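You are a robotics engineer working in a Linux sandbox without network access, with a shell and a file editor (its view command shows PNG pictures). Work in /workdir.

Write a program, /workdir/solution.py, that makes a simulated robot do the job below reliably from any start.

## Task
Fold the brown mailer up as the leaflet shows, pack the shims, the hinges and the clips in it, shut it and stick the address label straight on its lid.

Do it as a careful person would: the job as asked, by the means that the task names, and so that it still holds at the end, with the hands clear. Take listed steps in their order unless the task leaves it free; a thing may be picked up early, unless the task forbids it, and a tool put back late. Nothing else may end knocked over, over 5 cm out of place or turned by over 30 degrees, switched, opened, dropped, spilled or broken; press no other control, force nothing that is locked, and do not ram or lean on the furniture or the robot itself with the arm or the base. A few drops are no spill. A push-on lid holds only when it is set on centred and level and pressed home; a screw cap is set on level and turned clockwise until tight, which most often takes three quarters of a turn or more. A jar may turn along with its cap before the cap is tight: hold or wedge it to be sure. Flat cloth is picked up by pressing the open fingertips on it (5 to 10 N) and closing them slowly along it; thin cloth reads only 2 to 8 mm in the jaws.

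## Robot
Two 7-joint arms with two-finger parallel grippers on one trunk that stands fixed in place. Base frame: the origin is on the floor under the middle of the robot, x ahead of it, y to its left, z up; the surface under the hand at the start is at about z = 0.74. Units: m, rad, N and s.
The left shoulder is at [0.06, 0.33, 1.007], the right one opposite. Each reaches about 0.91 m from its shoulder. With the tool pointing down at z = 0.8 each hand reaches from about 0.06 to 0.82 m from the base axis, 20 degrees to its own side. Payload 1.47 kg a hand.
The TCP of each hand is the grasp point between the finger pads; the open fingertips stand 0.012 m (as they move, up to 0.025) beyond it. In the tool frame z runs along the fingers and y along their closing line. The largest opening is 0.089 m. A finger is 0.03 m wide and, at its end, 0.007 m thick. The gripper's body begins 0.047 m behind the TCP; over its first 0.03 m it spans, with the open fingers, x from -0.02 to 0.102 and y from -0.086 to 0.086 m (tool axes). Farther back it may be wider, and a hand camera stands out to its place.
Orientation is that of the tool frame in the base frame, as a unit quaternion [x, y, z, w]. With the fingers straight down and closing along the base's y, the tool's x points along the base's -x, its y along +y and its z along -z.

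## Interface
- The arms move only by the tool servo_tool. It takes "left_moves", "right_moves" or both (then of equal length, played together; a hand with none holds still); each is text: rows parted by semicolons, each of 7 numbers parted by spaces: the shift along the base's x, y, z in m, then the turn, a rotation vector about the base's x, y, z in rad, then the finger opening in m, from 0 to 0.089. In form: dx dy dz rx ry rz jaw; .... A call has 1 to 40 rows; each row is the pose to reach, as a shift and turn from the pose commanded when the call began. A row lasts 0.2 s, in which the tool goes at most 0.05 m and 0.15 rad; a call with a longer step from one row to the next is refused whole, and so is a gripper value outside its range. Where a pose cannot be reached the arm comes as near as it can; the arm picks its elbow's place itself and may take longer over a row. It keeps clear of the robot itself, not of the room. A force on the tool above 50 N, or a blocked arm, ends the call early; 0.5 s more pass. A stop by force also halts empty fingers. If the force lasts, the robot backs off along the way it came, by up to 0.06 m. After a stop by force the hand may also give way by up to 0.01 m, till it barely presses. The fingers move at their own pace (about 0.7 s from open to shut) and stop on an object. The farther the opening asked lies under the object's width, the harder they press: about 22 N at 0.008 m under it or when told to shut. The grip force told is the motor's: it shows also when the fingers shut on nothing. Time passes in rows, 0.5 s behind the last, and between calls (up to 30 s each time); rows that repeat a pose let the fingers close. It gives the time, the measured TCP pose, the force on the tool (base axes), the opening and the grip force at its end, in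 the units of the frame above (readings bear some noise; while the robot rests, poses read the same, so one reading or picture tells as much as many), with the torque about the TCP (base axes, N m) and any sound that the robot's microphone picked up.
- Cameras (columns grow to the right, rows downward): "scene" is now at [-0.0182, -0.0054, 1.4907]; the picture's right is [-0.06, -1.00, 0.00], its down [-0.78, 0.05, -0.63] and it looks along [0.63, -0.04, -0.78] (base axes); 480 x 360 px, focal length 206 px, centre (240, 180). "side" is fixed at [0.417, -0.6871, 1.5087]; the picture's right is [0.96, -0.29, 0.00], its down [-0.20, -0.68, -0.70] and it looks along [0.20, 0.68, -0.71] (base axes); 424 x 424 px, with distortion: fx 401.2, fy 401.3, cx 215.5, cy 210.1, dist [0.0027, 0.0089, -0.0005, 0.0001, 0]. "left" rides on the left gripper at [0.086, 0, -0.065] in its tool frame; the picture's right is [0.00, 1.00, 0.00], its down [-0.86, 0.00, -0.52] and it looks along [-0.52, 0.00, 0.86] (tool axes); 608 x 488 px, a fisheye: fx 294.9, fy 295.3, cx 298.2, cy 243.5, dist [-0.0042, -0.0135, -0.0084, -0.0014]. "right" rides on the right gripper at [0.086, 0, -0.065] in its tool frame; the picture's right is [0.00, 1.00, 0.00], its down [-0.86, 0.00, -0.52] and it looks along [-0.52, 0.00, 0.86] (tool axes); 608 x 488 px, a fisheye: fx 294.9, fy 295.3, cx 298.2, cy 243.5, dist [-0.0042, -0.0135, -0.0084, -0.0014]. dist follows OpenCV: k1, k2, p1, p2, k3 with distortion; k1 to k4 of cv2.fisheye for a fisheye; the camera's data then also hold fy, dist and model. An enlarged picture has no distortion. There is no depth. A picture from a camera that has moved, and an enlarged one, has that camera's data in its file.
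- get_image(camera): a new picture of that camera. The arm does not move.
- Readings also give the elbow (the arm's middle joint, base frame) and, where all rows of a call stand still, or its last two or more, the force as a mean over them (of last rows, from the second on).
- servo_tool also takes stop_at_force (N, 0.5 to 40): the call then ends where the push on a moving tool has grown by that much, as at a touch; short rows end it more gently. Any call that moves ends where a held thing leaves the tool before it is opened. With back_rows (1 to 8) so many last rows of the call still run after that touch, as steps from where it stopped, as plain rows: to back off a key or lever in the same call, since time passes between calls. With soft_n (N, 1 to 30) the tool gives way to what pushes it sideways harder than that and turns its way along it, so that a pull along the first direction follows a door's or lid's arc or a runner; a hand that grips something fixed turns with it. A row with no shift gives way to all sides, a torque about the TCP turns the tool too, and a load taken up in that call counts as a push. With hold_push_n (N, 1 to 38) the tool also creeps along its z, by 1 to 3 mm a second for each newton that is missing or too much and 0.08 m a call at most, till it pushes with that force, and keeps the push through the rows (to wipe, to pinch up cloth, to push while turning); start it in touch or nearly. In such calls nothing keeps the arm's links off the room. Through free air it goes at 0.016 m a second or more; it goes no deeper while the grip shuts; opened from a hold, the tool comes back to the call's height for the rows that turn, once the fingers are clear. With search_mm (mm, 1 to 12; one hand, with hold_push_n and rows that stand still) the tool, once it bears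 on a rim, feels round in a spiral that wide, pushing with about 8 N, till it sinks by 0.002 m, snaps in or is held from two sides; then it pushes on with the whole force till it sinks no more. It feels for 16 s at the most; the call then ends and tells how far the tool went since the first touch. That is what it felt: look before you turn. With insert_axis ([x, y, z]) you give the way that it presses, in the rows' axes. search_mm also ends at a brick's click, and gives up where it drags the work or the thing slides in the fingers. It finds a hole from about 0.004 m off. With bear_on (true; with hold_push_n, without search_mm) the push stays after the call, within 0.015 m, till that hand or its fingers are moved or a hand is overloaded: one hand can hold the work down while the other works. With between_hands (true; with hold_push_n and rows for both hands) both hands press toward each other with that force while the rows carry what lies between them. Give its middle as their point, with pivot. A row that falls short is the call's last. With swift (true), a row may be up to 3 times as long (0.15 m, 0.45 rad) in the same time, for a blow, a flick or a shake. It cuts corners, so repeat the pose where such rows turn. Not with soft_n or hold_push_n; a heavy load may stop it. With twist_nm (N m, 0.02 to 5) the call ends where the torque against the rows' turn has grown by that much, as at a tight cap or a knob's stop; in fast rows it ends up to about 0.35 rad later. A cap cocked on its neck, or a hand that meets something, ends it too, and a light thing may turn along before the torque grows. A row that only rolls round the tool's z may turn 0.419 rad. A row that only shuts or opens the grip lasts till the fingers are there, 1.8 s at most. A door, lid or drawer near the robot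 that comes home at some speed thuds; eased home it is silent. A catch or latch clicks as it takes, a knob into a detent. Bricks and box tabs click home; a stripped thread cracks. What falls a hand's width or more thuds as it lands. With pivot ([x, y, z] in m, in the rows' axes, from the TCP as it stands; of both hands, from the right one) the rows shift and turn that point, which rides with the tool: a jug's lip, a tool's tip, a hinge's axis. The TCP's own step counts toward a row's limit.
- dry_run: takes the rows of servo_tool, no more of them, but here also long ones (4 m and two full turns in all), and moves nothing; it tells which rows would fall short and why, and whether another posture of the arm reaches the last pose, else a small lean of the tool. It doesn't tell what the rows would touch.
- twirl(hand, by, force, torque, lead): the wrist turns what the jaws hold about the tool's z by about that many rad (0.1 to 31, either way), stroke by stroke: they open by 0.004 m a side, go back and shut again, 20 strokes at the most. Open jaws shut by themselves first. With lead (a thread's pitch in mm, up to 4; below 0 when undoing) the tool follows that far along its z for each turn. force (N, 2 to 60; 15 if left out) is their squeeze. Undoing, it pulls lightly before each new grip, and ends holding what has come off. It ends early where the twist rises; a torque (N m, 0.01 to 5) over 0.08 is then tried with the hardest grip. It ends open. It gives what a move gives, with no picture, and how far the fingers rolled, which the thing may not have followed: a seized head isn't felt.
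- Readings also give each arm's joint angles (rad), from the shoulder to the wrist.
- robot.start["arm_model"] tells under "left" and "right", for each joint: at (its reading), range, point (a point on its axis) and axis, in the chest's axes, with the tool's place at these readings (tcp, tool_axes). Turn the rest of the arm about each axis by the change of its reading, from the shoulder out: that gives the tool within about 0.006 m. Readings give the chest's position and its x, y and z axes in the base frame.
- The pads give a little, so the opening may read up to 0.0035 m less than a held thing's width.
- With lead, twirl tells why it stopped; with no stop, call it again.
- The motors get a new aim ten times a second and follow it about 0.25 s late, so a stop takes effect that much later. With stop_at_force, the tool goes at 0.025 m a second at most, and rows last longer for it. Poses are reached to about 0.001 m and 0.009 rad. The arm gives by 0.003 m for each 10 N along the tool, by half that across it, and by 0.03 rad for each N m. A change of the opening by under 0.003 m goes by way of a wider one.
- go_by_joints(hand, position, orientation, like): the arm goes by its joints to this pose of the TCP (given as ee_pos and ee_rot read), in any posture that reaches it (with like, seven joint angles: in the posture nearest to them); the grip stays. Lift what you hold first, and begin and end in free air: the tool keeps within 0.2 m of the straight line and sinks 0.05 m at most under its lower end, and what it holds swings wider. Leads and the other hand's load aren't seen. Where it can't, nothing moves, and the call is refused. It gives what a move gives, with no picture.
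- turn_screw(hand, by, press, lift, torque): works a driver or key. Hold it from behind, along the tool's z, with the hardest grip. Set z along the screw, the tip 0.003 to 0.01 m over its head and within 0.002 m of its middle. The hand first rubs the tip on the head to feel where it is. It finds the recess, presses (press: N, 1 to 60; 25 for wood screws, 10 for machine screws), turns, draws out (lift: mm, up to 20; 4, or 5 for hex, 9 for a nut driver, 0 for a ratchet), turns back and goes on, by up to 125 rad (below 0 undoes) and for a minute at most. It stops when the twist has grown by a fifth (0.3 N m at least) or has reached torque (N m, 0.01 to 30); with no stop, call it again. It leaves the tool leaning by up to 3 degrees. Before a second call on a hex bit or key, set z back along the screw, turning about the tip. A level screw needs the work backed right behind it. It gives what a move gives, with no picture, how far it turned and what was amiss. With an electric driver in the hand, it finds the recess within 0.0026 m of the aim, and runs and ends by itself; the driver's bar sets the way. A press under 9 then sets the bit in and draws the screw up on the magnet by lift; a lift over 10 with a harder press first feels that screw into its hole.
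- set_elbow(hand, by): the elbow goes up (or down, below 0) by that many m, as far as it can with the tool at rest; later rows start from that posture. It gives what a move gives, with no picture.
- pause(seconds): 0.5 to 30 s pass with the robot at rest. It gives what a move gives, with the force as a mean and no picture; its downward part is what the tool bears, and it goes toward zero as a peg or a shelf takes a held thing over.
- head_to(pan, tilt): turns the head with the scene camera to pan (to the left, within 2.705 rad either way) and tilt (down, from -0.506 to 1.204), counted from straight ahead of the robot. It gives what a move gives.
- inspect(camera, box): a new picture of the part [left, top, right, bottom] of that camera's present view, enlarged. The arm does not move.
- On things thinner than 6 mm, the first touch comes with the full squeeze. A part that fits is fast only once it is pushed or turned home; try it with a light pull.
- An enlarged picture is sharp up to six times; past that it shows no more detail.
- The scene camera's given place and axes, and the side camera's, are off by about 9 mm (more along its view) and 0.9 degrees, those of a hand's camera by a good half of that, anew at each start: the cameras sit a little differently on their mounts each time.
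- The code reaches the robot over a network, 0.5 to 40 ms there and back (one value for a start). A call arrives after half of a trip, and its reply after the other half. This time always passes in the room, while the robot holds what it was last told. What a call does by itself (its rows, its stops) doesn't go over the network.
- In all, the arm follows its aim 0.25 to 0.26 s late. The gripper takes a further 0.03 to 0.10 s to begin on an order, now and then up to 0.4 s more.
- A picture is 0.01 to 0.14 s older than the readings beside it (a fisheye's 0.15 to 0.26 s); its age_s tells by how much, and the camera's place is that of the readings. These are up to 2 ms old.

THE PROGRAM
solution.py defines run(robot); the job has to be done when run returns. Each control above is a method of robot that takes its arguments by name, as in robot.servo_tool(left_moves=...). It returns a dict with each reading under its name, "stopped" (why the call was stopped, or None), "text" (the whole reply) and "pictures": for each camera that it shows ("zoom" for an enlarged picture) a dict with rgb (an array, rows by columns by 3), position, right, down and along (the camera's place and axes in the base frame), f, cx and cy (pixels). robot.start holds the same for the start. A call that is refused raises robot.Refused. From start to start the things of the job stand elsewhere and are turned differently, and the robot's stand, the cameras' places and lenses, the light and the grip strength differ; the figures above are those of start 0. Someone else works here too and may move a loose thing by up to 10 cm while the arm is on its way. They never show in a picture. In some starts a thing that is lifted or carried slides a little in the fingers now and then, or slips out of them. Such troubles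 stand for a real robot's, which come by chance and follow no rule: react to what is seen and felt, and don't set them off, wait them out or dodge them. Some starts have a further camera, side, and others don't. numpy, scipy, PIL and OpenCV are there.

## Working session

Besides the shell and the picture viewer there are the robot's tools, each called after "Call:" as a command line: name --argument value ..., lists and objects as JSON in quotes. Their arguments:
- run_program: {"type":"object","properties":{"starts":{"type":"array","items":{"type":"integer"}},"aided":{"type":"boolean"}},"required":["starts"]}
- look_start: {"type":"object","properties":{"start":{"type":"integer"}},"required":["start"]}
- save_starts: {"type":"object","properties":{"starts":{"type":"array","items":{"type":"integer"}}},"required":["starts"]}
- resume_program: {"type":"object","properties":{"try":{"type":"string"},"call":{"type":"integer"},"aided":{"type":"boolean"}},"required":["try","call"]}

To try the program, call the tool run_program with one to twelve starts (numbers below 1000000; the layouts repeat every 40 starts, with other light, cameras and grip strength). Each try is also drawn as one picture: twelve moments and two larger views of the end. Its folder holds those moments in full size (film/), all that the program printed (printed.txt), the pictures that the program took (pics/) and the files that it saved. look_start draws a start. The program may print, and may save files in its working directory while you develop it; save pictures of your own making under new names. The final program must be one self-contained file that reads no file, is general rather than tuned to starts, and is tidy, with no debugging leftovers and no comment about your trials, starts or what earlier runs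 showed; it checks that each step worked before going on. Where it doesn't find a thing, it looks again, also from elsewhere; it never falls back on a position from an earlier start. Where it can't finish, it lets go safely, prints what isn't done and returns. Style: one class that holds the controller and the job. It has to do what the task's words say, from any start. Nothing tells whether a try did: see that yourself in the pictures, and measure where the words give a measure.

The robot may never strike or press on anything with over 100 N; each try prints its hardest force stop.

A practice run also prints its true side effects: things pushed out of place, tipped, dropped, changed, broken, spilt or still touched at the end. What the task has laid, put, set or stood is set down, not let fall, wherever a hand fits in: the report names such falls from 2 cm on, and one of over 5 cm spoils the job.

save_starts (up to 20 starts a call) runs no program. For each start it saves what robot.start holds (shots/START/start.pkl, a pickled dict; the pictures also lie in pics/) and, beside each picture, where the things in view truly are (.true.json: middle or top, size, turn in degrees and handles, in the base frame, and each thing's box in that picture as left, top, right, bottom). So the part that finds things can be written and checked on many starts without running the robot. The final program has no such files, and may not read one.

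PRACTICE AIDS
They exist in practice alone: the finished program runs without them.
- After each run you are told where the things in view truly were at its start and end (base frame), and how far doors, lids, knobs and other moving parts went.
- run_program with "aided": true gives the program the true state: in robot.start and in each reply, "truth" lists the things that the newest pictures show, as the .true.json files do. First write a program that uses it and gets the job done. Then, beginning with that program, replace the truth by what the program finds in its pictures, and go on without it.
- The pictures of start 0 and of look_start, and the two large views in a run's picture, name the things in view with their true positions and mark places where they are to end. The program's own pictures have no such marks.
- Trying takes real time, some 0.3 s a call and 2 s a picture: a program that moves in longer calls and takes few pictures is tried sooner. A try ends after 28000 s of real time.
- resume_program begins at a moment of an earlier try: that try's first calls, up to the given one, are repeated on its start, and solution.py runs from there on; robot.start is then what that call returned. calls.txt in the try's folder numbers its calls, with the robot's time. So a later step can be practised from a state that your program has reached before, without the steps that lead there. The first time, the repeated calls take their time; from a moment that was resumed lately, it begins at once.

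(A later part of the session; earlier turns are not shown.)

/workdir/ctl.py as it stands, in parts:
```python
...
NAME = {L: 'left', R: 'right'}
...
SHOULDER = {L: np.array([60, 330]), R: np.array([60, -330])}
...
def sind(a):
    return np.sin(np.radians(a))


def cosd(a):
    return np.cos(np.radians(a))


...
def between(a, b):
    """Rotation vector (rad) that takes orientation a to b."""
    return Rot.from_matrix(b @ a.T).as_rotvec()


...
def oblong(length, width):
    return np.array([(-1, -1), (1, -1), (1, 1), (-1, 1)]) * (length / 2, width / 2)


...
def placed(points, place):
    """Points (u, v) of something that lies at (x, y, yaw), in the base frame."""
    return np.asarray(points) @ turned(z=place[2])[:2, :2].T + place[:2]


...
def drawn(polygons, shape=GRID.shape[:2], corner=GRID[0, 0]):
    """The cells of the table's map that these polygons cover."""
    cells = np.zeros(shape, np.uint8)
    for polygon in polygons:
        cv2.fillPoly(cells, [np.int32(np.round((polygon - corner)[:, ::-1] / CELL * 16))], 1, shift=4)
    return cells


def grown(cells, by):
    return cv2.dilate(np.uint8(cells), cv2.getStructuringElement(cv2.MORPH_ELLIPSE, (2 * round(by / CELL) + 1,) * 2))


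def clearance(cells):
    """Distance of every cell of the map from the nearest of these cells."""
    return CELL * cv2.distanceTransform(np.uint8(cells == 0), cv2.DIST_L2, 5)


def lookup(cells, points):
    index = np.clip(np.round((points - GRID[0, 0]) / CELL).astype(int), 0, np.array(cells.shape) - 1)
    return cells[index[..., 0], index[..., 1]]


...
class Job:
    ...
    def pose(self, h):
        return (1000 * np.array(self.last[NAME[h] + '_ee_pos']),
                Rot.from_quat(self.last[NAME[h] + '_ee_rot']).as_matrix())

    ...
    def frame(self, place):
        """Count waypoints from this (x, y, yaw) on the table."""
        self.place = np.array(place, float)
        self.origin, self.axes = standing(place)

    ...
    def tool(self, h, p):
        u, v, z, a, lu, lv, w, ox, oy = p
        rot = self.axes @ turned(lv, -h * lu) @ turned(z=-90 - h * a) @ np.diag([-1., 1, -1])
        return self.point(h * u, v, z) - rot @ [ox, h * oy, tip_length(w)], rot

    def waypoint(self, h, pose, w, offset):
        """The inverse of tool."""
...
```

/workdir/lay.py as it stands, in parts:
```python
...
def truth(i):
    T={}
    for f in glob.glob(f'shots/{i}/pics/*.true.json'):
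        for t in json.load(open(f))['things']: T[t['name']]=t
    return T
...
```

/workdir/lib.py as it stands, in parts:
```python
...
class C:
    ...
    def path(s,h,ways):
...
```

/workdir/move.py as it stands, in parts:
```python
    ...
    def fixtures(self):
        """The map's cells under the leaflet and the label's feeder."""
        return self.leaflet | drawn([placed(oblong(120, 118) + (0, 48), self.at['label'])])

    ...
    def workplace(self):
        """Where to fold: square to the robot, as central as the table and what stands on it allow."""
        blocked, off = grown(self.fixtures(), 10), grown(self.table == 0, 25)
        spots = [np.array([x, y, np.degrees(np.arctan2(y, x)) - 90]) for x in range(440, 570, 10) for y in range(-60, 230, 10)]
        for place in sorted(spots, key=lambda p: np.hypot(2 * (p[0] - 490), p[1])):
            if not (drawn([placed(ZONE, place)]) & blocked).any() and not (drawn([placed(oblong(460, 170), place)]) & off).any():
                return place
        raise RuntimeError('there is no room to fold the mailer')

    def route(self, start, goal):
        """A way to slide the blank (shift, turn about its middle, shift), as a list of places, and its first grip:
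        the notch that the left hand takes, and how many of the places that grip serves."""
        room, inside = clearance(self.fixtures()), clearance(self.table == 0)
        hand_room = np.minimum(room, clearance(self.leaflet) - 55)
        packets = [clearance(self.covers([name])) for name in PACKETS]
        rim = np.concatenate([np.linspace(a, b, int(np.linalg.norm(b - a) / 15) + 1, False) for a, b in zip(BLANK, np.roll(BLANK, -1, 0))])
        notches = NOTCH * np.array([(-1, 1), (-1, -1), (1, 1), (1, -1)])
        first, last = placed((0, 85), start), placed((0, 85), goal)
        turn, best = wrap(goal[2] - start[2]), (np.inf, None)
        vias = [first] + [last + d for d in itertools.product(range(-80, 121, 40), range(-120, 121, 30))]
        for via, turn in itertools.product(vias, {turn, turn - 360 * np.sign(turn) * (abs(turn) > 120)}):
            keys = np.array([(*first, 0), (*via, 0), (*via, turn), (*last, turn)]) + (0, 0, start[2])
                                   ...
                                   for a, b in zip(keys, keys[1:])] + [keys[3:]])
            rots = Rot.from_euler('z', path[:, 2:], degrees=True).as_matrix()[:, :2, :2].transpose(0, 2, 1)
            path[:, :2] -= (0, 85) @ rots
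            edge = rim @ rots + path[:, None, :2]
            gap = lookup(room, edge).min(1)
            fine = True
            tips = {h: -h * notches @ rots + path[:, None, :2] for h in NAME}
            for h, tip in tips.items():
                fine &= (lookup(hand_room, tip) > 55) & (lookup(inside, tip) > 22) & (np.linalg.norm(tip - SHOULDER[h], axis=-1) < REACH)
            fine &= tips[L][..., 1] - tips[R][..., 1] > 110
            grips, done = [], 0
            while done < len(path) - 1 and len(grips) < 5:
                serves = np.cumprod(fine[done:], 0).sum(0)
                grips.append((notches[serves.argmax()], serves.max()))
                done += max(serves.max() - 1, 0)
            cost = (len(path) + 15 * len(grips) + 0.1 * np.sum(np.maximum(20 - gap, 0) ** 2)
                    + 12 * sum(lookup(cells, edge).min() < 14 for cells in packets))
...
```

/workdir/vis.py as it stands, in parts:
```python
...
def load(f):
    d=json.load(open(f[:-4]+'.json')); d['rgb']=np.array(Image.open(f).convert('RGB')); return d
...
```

```bash
cd /workdir && python3 - <<'EOF'
s=open('move.py').read()
s=s.replace("lookup(inside, tip) > 22","lookup(inside, tip) > 10").replace("clearance(self.leaflet) - 55","clearance(self.leaflet) - 30")
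s=s.replace('''        blocked, off = grown(self.fixtures(), 10), grown(self.table == 0, 25)''','''        blocked, inside = grown(self.fixtures(), 10), clearance(self.table == 0)
        borne = [(-250, -15), (250, -15), (-95, -57), (95, -57), (154, -80), (-440, 120)]''')
s=s.replace("not (drawn([placed(oblong(460, 170), place)]) & off).any()","lookup(inside, placed(borne, place)).min() > 25").replace("range(-60, 230, 10)","range(-160, 230, 10)")
open('move.py','w').write(s)
EOF
python3 tmp/t4.py; python3 tmp/t4.py 12 16 17 19 22 31 35 37 1 13 26 15 39 4 6
```

```text
12 312 580 [490.  10. -89.] s>[524, 392, 0] h>[672, 332, -45] c>[384, 384, 0] slide11(0) slide37(88) 1s
37 384 560 [490.   0. 270.] c>[700, 296, -45] s>[576, 380, 0] h>[748, 368, -45] slide32(74) slide41(85) 2s
12 312 580 [490.  10. -89.] s>[524, 392, 0] h>[672, 332, -45] c>[384, 384, 0] slide11(0) slide37(88) 1s
16 328 624 [490.   0. -90.] h>[748, 280, 0] s>[420, 380, 0] slide34(-86) slide41(-89) 1s
17 424 688 [520.  90. -80.] c>[740, 444, -45] s>[596, 472, 0] h>[708, 560, 0] slide15(13) 0s
19 384 576 [490.   0. -90.] s>[580, 380, 0] h>[744, 404, 0] slide5(0) 0s
22 372 648 [490.  30. -86.] h>[664, 356, -45] c>[444, 408, 0] slide43(-95) slide36(-86) 1s
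31 424 728 [520. 100. -79.] c>[520, 484, 0] s>[732, 424, 0] h>[724, 512, 0] slide11(10) 0s
35 332 396 [490. -60. -97.] s>[508, 328, 0] c>[736, 208, -45] h>[672, 296, 45] slide14(11) 0s
37 384 560 [490.   0. 270.] c>[700, 296, -45] s>[576, 380, 0] h>[748, 368, -45] slide32(74) slide41(85) 2s
1 328 512 [490.   0. -90.] c>[672, 320, -45] s>[424, 380, 0] h>[748, 364, -45] slide24(-24) 0s
13 328 496 [490.   0. -90.] s>[424, 380, 0] c>[684, 308, -45] h>[748, 364, -45] slide27(27) 0s
26 372 504 [490.   0. -90.] s>[616, 368, -45] h>[748, 292, -90] c>[684, 424, -45] slide28(31) 0s
15 320 520 [490.   0. -90.] c>[668, 324, -45] s>[452, 380, 0] h>[748, 364, -45] slide24(-32) 0s
39 328 652 [490.  50. -84.] s>[504, 436, 0] h>[676, 364, -45] c>[744, 416, -45] slide22(-24) 1s
4 428 624 [520.  40. -86.] c>[684, 376, -45] s>[740, 440, -45] h>[504, 420, 0] slide15(-26) 1s
6 376 620 [490.   0. -90.] c>[620, 380, -90] slide17(13) 0s
```

View /workdir/tmp/m.png

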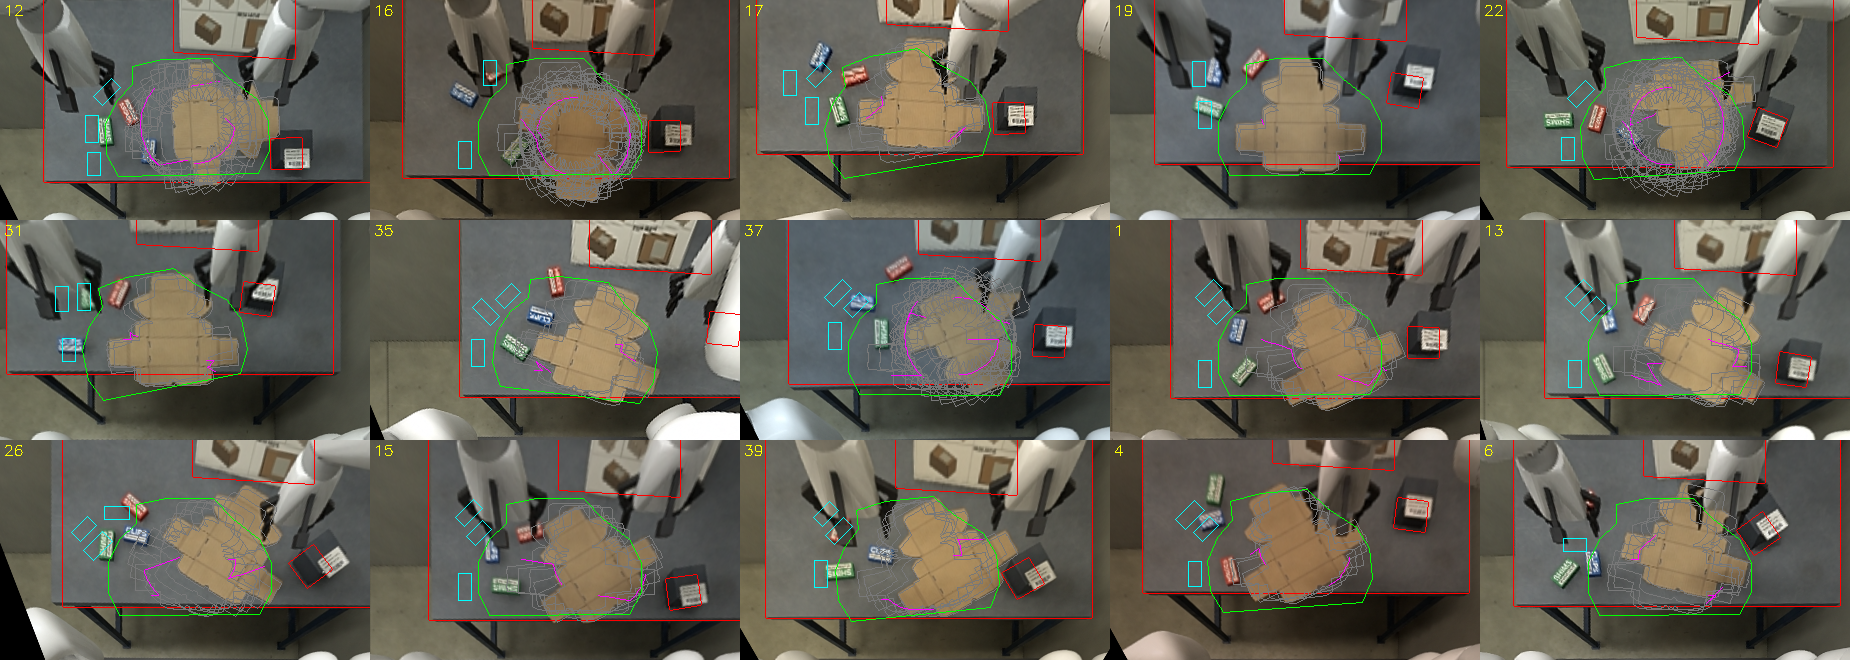

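```bash
cd /workdir && cat > ik.py <<'EOF'
import pickle,sys
exec(open('ctl.py').read())
ST=pickle.load(open('shots/0/start.pkl','rb')); AM=ST['arm_model']
def fk(h,q):
    m=AM[NAME[h]]; Rm=np.eye(3); t=np.zeros(3); pts=[]
    for j,x in zip(m['joints'],q):
        r=Rot.from_rotvec(np.array(j['axis'])*(x-j['at'])).as_matrix(); p=1000*np.array(j['point']); pts.append(Rm@p+t+[0,0,1007])
        t=t+Rm@(p-r@p); Rm=Rm@r
    return Rm@(1000*np.array(m['tcp']))+t+[0,0,1007], Rm@np.array(m['tool_axes']).T, pts
def ik(h,pose,q0,w=0.02):
    lim=np.array([j['range'] for j in AM[NAME[h]]['joints']]).T; q0=np.clip(q0,lim[0]+1e-3,lim[1]-1e-3)
    def f(q):
        p,r,_=fk(h,q); return np.r_[(p-pose[0])/100,between(r,pose[1])*3,w*(q-q0),0.03*q[2]]
    r=least_squares(f,q0,bounds=lim); return r.x,np.linalg.norm(r.fun[:6])*100
class Rb: start=ST
if __name__=='__main__':
    print(AM['right'].keys(),[j['range'] for j in AM['right']['joints']],fk(R,ST['right_joint angles'])[:2])
    import lay; np.set_printoptions(precision=1,suppress=True,linewidth=200)
    s=Job(Rb)
    for h in NAME: print('aside',ik(h,(np.array([300,-540*h,1050]),np.diag([1.,-1,-1])),[-0.6*h,0,0,1.6,0,1.6,-0.6*h]))
    for i in (0,4,12,13,15,29,35,17,26,39,9,31,20):
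        t=lay.truth(i)['address label']; pl=np.array([1000*t['centre'][0],1000*t['centre'][1],t['yaw']])
        side=min(range(0,76,15),key=lambda t:abs(np.linalg.norm(placed((32+290*sind(t),-20-290*cosd(t)),pl)-SHOULDER[R])-400))
        way=lambda u,v,z:[u,v,z,-90-side,-75*sind(side),75*cosd(side),0,0,0]
        o='%d %s side %d'%(i,pl,side)
        for like in ([0,0,0,1,0,-0.7,-1.5],[0,0,0,1,-2,1,1],[0,0,0,1,2,1,1]):
            s.frame(pl); q,e=ik(R,s.tool(R,way(32,-20,200)),like); q1,e1=ik(R,s.tool(R,way(32,-20,78)),q)
            s.frame((490,30,-86)); a=s.waypoint(R,fk(R,q1)[:2],0,(0,0)); b=np.array(way(52,-20,86)); q2=q1; em=0
            for k in np.linspace(0,1,8): q2,e2=ik(R,s.tool(R,a+(b-a)*k),q2); em=max(em,e2)
            o+='\n     %s e%.0f -> %s e%.0f'%(q1,max(e,e1),q2,em)
        print(o)
EOF
python3 ik.py
```

```text
Traceback (most recent call last):
  File "/workdir/ik.py", line 17, in <module>
    print(AM['right'].keys(),[j['range'] for j in AM['right']['joints']],fk(R,ST['right_joint angles'])[:2])
                                                  ~~~~~~~~~~~^^^^^^^^^^
KeyError: 'joints'
```

```bash
cd /workdir && python3 -c "
import pickle
d=pickle.load(open('shots/0/start.pkl','rb'))['arm_model']['right']
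for k,v in d.items(): print(k,v)"
```

```text
at [1.45438, -0.32725, -0.8861, 2.08357, -0.26302, 1.27915, -2.46947]
range [[-3.05433, 3.05433], [-2.02458, 2.05949], [-3.05433, 3.05433], [-0.05236, 3.15905], [-3.05433, 3.05433], [-1.65806, 3.10669], [-3.05433, 3.05433]]
point [[0.06, -0.33, 0.0], [0.06, -0.33, 0.0], [0.0491, -0.4236, 0.2774], [0.0931, -0.3971, 0.2881], [0.3791, -0.1951, 0.2614], [0.3791, -0.1951, 0.2614], [0.4386, -0.1477, 0.1644]]
axis [[0.0, 0.0, 1.0], [-0.9932, 0.1162, 0.0], [-0.0373, -0.3193, 0.9469], [-0.543, 0.8019, 0.249], [0.7493, 0.5966, -0.2874], [-0.6229, 0.7823, 0.0], [0.0, 0.0001, -1.0]]
slides [False, False, False, False, False, False, False]
tcp [0.4386, -0.1477, 0.0146]
tool_axes [[-1.0, -0.0004, 0.0], [-0.0004, 1.0, 0.0001], [0.0, 0.0001, -1.0]]
```

```bash
cd /workdir && python3 - <<'EOF'
s=open('ik.py').read()
s=s.replace("AM=ST['arm_model']","AM=ST['arm_model']\nfor m in AM.values(): m['joints']=[dict(at=a,range=r,point=p,axis=x) for a,r,p,x in zip(m['at'],m['range'],m['point'],m['axis'])]")
s=s.replace("print(AM['right'].keys(),[j['range'] for j in AM['right']['joints']],","print(").replace("290","226")
open('ik.py','w').write(s)
EOF
python3 ik.py
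```

```text
(array([ 438.86596288, -148.34615188, 1021.49985233]), array([[-1.00000006e+00, -8.68401812e-05,  1.56451414e-04],
       [-8.68395512e-05,  1.00000008e+00,  4.03196994e-06],
       [-1.56411776e-04,  4.01838402e-06, -9.99999993e-01]]))
aside (array([-0.1, -0.6, -0.4,  2.3, -0.3,  1.4, -0.5]), np.float64(0.036665021471781946))
aside (array([-0.7, -0.5, -0. ,  2.3, -0. ,  1.4, -0.7]), np.float64(0.0246634631780015))
0 [ 646. -402. -117.] side 60
     [-0.6  1.  -0.1  2.  -1.3 -1.3 -1.3] e0 -> [ 0.1  0.8  0.1  2.4 -0.9 -1.3 -1.7] e0
     [-0.7  0.9  0.   2.  -1.3 -1.2 -1.4] e0 -> [ 0.1  0.8  0.1  2.4 -0.9 -1.3 -1.7] e0
     [-0.5  0.5 -0.   2.3  1.9  1.2  2. ] e0 -> [0.3 0.3 0.1 2.6 2.3 1.1 1.8] e0
4 [ 690. -441.  -97.] side 0
     [-0.3  0.9 -0.   2.2 -0.2 -1.3 -1.5] e0 -> [ 1.   0.8  0.1  2.3  1.  -1.4 -1.6] e0
     [-1.8  2.1  1.3  2.2 -3.1  0.7 -0.6] e6 -> [ 0.9  0.3  0.1  2.5 -2.1  1.2  1.3] e13
     [-0.3  0.5 -0.   2.3  3.   0.9  1.7] e0 -> [-0.7  2.1  1.1  2.6  2.7  1.9 -0.2] e1
12 [ 374. -389.  -89.] side 75
     [-1.   1.  -0.   1.9 -2.3 -1.5 -1.4] e0 -> [-0.   0.9  0.1  2.2 -1.4 -1.2 -1.5] e0
     [ 1.5 -1.3 -2.2  1.8 -3.1 -1.2 -0.6] e0 -> [ 2.2 -1.5 -1.9  2.  -3.1 -0.3 -0.3] e0
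     [-0.9  0.5 -0.1  2.3  0.8  1.6  1.8] e0 -> [0.1 0.4 0.1 2.4 1.8 1.2 1.9] e0
13 [ 392. -488.  -98.] side 60
     [-1.2  1.  -0.1  1.9 -2.1 -1.5 -1.4] e0 -> [ 0.   0.8  0.2  2.5 -0.9 -1.3 -1.7] e0
     [ 1.2 -1.4 -2.1  1.8 -3.1 -1.1 -0.5] e0 -> [ 2.  -1.6 -1.9  2.3 -3.1  0.1 -0.4] e0
     [-1.1  0.5 -0.1  2.3  1.   1.6  1.9] e0 -> [0.2 0.3 0.1 2.6 2.3 1.1 1.8] e0
15 [ 381. -502.  -82.] side 45
     [-1.2  1.  -0.   1.8 -2.2 -1.5 -1.3] e0 -> [ 0.2  0.8  0.2  2.6 -0.4 -1.5 -1.8] e0
     [ 1.2 -1.4 -2.1  1.7 -3.1 -1.2 -0.5] e0 -> [ 1.8 -1.9 -2.   2.5 -3.1  0.5 -0.6] e0
     [-1.1  0.5 -0.1  2.2  1.   1.6  1.9] e0 -> [0.3 0.2 0.1 2.7 2.7 1.1 1.7] e0
29 [ 426. -371. -121.] side 75
     [-1.   0.8 -0.1  2.5 -1.8 -1.4 -1.8] e0 -> [-0.   0.9  0.1  2.2 -1.4 -1.2 -1.5] e0
     [ 1.  -1.4 -2.1  2.3 -3.1 -0.6 -0.5] e0 -> [ 2.2 -1.5 -1.9  2.  -3.1 -0.3 -0.3] e0
     [-0.9  0.2 -0.1  2.7  1.4  1.4  1.8] e0 -> [0.2 0.4 0.1 2.4 1.9 1.2 1.9] e0
35 [ 554. -652.  -96.] side 0
     [-1.   0.9 -0.1  2.1 -0.9 -1.3 -1.4] e0 -> [-0.4  1.9  1.3  2.3 -0.2 -1.7 -3.1] e98
     [-1.   0.9 -0.1  2.1 -1.  -1.3 -1.4] e0 -> [-0.4  1.9  1.3  2.3 -0.2 -1.7 -3.1] e98
     [-0.8  0.5 -0.1  2.3  2.2  1.1  1.9] e0 -> [-0.7  2.1  1.1  2.6  2.7  1.9 -0.2] e0
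17 [ 516. -319.  -89.] side 60
     [-0.6  1.  -0.1  2.  -1.8 -1.4 -1.4] e0 -> [ 0.1  0.8  0.1  2.4 -0.9 -1.3 -1.7] e0
     [ 1.6 -1.5 -2.   1.8 -3.1 -0.8 -0.4] e0 -> [ 2.  -1.6 -1.9  2.3 -3.1  0.1 -0.4] e0
     [-0.6  0.4 -0.1  2.3  1.4  1.4  1.9] e0 -> [0.3 0.3 0.1 2.6 2.3 1.1 1.8] e0
26 [ 494. -514.  -53.] side 0
     [-1.   1.  -0.1  1.8 -1.7 -1.5 -1.2] e0 -> [ 1.   0.8  0.1  2.4  1.  -1.4 -1.6] e0
     [-1.1  1.   0.1  1.7 -1.9 -1.3 -1.2] e0 -> [ 1.   0.8  0.1  2.4  1.  -1.4 -1.6] e0
     [-0.9  0.5 -0.1  2.2  1.4  1.4  2. ] e0 -> [-0.7  2.1  1.1  2.6  2.7  1.9 -0.2] e0
39 [ 442. -398.  -60.] side 30
     [-0.8  1.  -0.1  1.9 -2.  -1.5 -1.4] e0 -> [ 0.5  0.8  0.2  2.6  0.1 -1.6 -1.7] e0
     [ 1.4 -1.4 -2.1  1.8 -3.1 -1.  -0.5] e0 -> [ 1.8 -2.  -2.   2.6 -3.1  0.9 -0.6] e35
     [-0.8  0.5 -0.1  2.3  1.1  1.5  1.9] e0 -> [-0.9  1.   1.2  2.7  3.1  1.1  0.6] e1
9 [ 488. -428.  -65.] side 15
     [-0.9  0.9 -0.1  2.1 -1.7 -1.4 -1.4] e0 -> [ 0.8  0.8  0.2  2.5  0.6 -1.5 -1.6] e0
     [ 1.3 -1.5 -2.   1.9 -3.1 -0.7 -0.4] e0 -> [ 2.5 -1.  -1.9  2.7 -2.9  1.5  0.7] e25
     [-0.8  0.4 -0.1  2.4  1.5  1.4  1.9] e0 -> [-0.9  1.7  1.2  2.7  3.   1.5  0.1] e2
31 [ 675. -265.  -98.] side 30
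     [-0.2  0.9 -0.   2.3 -0.6 -1.3 -1.6] e0 -> [ 0.6  0.8  0.1  2.6  0.1 -1.6 -1.6] e0
     [-1.5  1.8  1.3  2.2 -3.1  0.3 -0.4] e0 -> [-1.3  2.1  1.1  2.6 -3.1  0.9 -0.6] e35
     [-0.1  0.4 -0.   2.4  2.6  1.   1.8] e0 -> [-0.9  1.   1.2  2.7  3.1  1.1  0.6] e1
20 [ 451. -438. -119.] side 75
     [-1.   0.9 -0.1  2.1 -1.9 -1.4 -1.5] e0 -> [-0.   0.9  0.1  2.2 -1.4 -1.2 -1.5] e0
     [ 1.2 -1.4 -2.1  2.  -3.1 -0.8 -0.5] e0 -> [ 2.2 -1.5 -1.9  2.  -3.1 -0.3 -0.3] e0
     [-0.9  0.4 -0.1  2.5  1.3  1.4  1.9] e0 -> [0.1 0.4 0.1 2.4 1.8 1.2 1.9] e0
```

```bash
cd /workdir && cat > tmp/t5.py <<'EOF'
import sys; sys.path.insert(0,'.')
from ik import *
import lay; np.set_printoptions(precision=1,suppress=True,linewidth=200)
s=Job(Rb)
YL=[568,512,608,640,624,600,620,640,608,608,604,612,580,496,580,520,624,688,652,576,628,580,648,604,600,552,504,600,700,604,640,728,600,600,644,396,648,560,672,652]
for i in range(40):
    t=lay.truth(i)['address label']; pl=np.array([1000*t['centre'][0],1000*t['centre'][1],t['yaw']])
    for side in (60,45,75,30):
        w=placed((32+265*sind(side),-25-265*cosd(side)),pl); r=np.linalg.norm(w-SHOULDER[R])
        if 300<r<620 and w[1]>YL[i]-1300-10: break
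    way=lambda u,v,z,l=75:np.array([u,v,z,90-side,-l*sind(side),l*cosd(side),0,0,0])
    Q=[]; em=0; q=np.array([0,0,0,1.6,0,1.4,0.5])
    def run(a,b):
        global q,em
        for k in np.linspace(0,1,6): q,e=ik(R,s.tool(R,a+(b-a)*k),q); em=max(em,e); Q.append(q)
    s.frame(pl); run(way(0,0,130,0),way(70,-50,150)); run(way(70,-50,150),way(32,-25,78)); q1=q
    y0=max(0,pl[1]+400); s.frame((490,y0,np.degrees(np.arctan2(y0,490))-90)); run(s.waypoint(R,fk(R,q)[:2],0,(0,0)),way(52,-25,86))
    Q=np.array(Q)
    if side!=60 or em>1 or i<3: print(i,pl,side,'r%.0f out%.0f e%.0f'%(r,YL[i]-1300-w[1],em),q1,q,'J5max %.1f J6min %.1f J4max %.1f'%(Q[:,4].max(),Q[:,5].min(),Q[:,3].max()))
EOF
python3 tmp/t5.py; python3 -c "
import pickle,cv2,numpy as np
ims=[]
for n in (9,12):
    d=pickle.load(open(f'data/{n}.pkl','rb'))['scene']; ims.append(np.clip(cv2.resize(d['rgb'][:,240:],None,fx=2,fy=2,interpolation=cv2.INTER_CUBIC)*1.8,0,255)); print(d['f'],d['position'],d['down'],d['along'])
cv2.imwrite('tmp/m.png',np.hstack(ims)[...,::-1])"
```

```text
0 [ 646. -402. -117.] 60 r402 out-169 e0 [-0.5  0.5  0.   2.3  1.9  1.2 -1.2] [ 0.2  0.2  0.1  2.6  2.3  1.1 -1.4] J5max 2.3 J6min 0.6 J4max 2.6
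1 [ 498. -496.  -91.] 60 r506 out-33 e0 [-1.   0.7  0.   1.9  1.1  1.6 -1.1] [ 0.1  0.2  0.1  2.6  2.3  1.1 -1.4] J5max 2.3 J6min 0.9 J4max 2.7
2 [ 549. -426.  -71.] 30 r451 out-28 e0 [-0.8  0.5  0.   2.1  1.4  1.4 -1.1] [-1.   1.   1.2  2.8  3.1  1.1 -2.6] J5max 3.1 J6min 0.8 J4max 2.8
3 [ 493. -356. -121.] 75 r304 out-105 e0 [-0.8  0.3  0.   2.6  1.6  1.3 -1.3] [ 0.2  0.4  0.1  2.4  1.9  1.2 -1.2] J5max 1.9 J6min 0.6 J4max 2.8
6 [ 624. -383.  -55.] 30 r560 out-16 e0 [-0.6  0.8  0.   1.7  1.3  1.5 -0.9] [-0.9  1.1  1.2  2.7  3.1  1.1 -2.6] J5max 3.1 J6min 0.9 J4max 2.7
7 [ 441. -369. -125.] 30 r83 out-302 e2 [ 0.8 -0.7 -1.8  3.2  2.5  1.  -2.2] [ 2.2 -1.2 -1.9  2.7  3.   1.1 -2.7] J5max 3.1 J6min 0.0 J4max 3.2
8 [ 475. -381. -125.] 30 r119 out-322 e40 [ 1.4 -1.7 -2.4  3.  -0.5 -1.4 -0.1] [ 2.5 -2.  -1.9  2.7 -0.2 -1.5 -0.3] J5max 0.7 J6min -1.7 J4max 3.2
9 [ 488. -428.  -65.] 30 r444 out-7 e0 [-0.9  0.5  0.   2.2  1.2  1.4 -1.2] [-1.   1.   1.2  2.8  3.1  1.1 -2.6] J5max 3.1 J6min 0.8 J4max 2.9
18 [ 473. -404.  -70.] 30 r391 out-2 e0 [-0.9  0.4  0.   2.4  1.3  1.4 -1.2] [-1.   1.   1.2  2.8  3.1  1.1 -2.6] J5max 3.1 J6min 0.8 J4max 2.9
20 [ 451. -438. -119.] 75 r357 out-28 e0 [-1.   0.4  0.   2.5  1.2  1.4 -1.3] [ 0.1  0.3  0.1  2.5  1.9  1.2 -1.3] J5max 1.9 J6min 0.8 J4max 2.7
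21 [ 549. -431.  -59.] 45 r579 out8 e0 [-0.8  0.8  0.   1.6  1.   1.7 -1. ] [ 0.3  0.2  0.1  2.7  2.8  1.1 -1.5] J5max 2.8 J6min 0.9 J4max 2.7
22 [ 481. -375. -110.] 75 r368 out-38 e0 [-0.8  0.4  0.   2.4  1.3  1.4 -1.3] [ 0.1  0.4  0.1  2.4  1.9  1.2 -1.2] J5max 1.9 J6min 0.8 J4max 2.6
24 [ 523. -455.  -87.] 45 r442 out-15 e0 [-0.9  0.5  0.   2.2  1.3  1.4 -1.1] [ 0.3  0.2  0.1  2.7  2.8  1.1 -1.5] J5max 2.8 J6min 0.8 J4max 2.8
26 [ 494. -514.  -53.] 30 r573 out3 e0 [-1.   0.8  0.   1.6  1.   1.7 -1. ] [-1.   1.   1.2  2.8  3.1  1.1 -2.6] J5max 3.1 J6min 0.9 J4max 2.9
27 [ 426. -426. -115.] 75 r355 out-53 e0 [-1.1  0.4  0.   2.5  1.1  1.4 -1.3] [ 0.   0.3  0.1  2.5  1.9  1.2 -1.3] J5max 1.9 J6min 0.8 J4max 2.7
28 [ 527. -366.  -89.] 45 r366 out-11 e0 [-0.7  0.4  0.   2.4  1.5  1.3 -1.2] [ 0.4  0.2  0.1  2.7  2.7  1.1 -1.5] J5max 2.7 J6min 0.7 J4max 2.8
29 [ 426. -371. -121.] 30 r81 out-315 e5 [ 0.7 -0.6 -1.8  3.2  2.3  0.9 -2.1] [ 2.2 -1.1 -1.9  2.7  3.1  1.1 -2.6] J5max 3.1 J6min -0.1 J4max 3.2
35 [ 554. -652.  -96.] 45 r580 out-56 e0 [-1.1  0.8  0.   1.6  1.2  1.5 -0.9] [ 0.2  0.2  0.2  2.7  2.8  1.1 -1.5] J5max 2.8 J6min 1.0 J4max 2.8
38 [ 501. -403.  -89.] 45 r376 out-2 e0 [-0.9  0.4  0.   2.4  1.4  1.3 -1.2] [ 0.3  0.2  0.1  2.7  2.8  1.1 -1.5] J5max 2.8 J6min 0.7 J4max 2.8
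39 [ 442. -398.  -60.] 30 r417 out20 e0 [-0.9  0.5  0.   2.3  1.1  1.5 -1.2] [-1.   1.   1.2  2.8  3.1  1.1 -2.6] J5max 3.1 J6min 0.8 J4max 2.9
182.1 [-0.0184  0.      1.4901] [-7.831e-01 -3.000e-04 -6.218e-01] [ 6.218e-01  2.000e-04 -7.831e-01]
234.8 [-1.8700e-02  2.0000e-04  1.4898e+00] [-0.7847 -0.0008 -0.6199] [ 6.199e-01  6.000e-04 -7.847e-01][ WARN:0@0.141] global loadsave.cpp:1063 imwrite_ Unsupported depth image for selected encoder is fallbacked to CV_8U.
```

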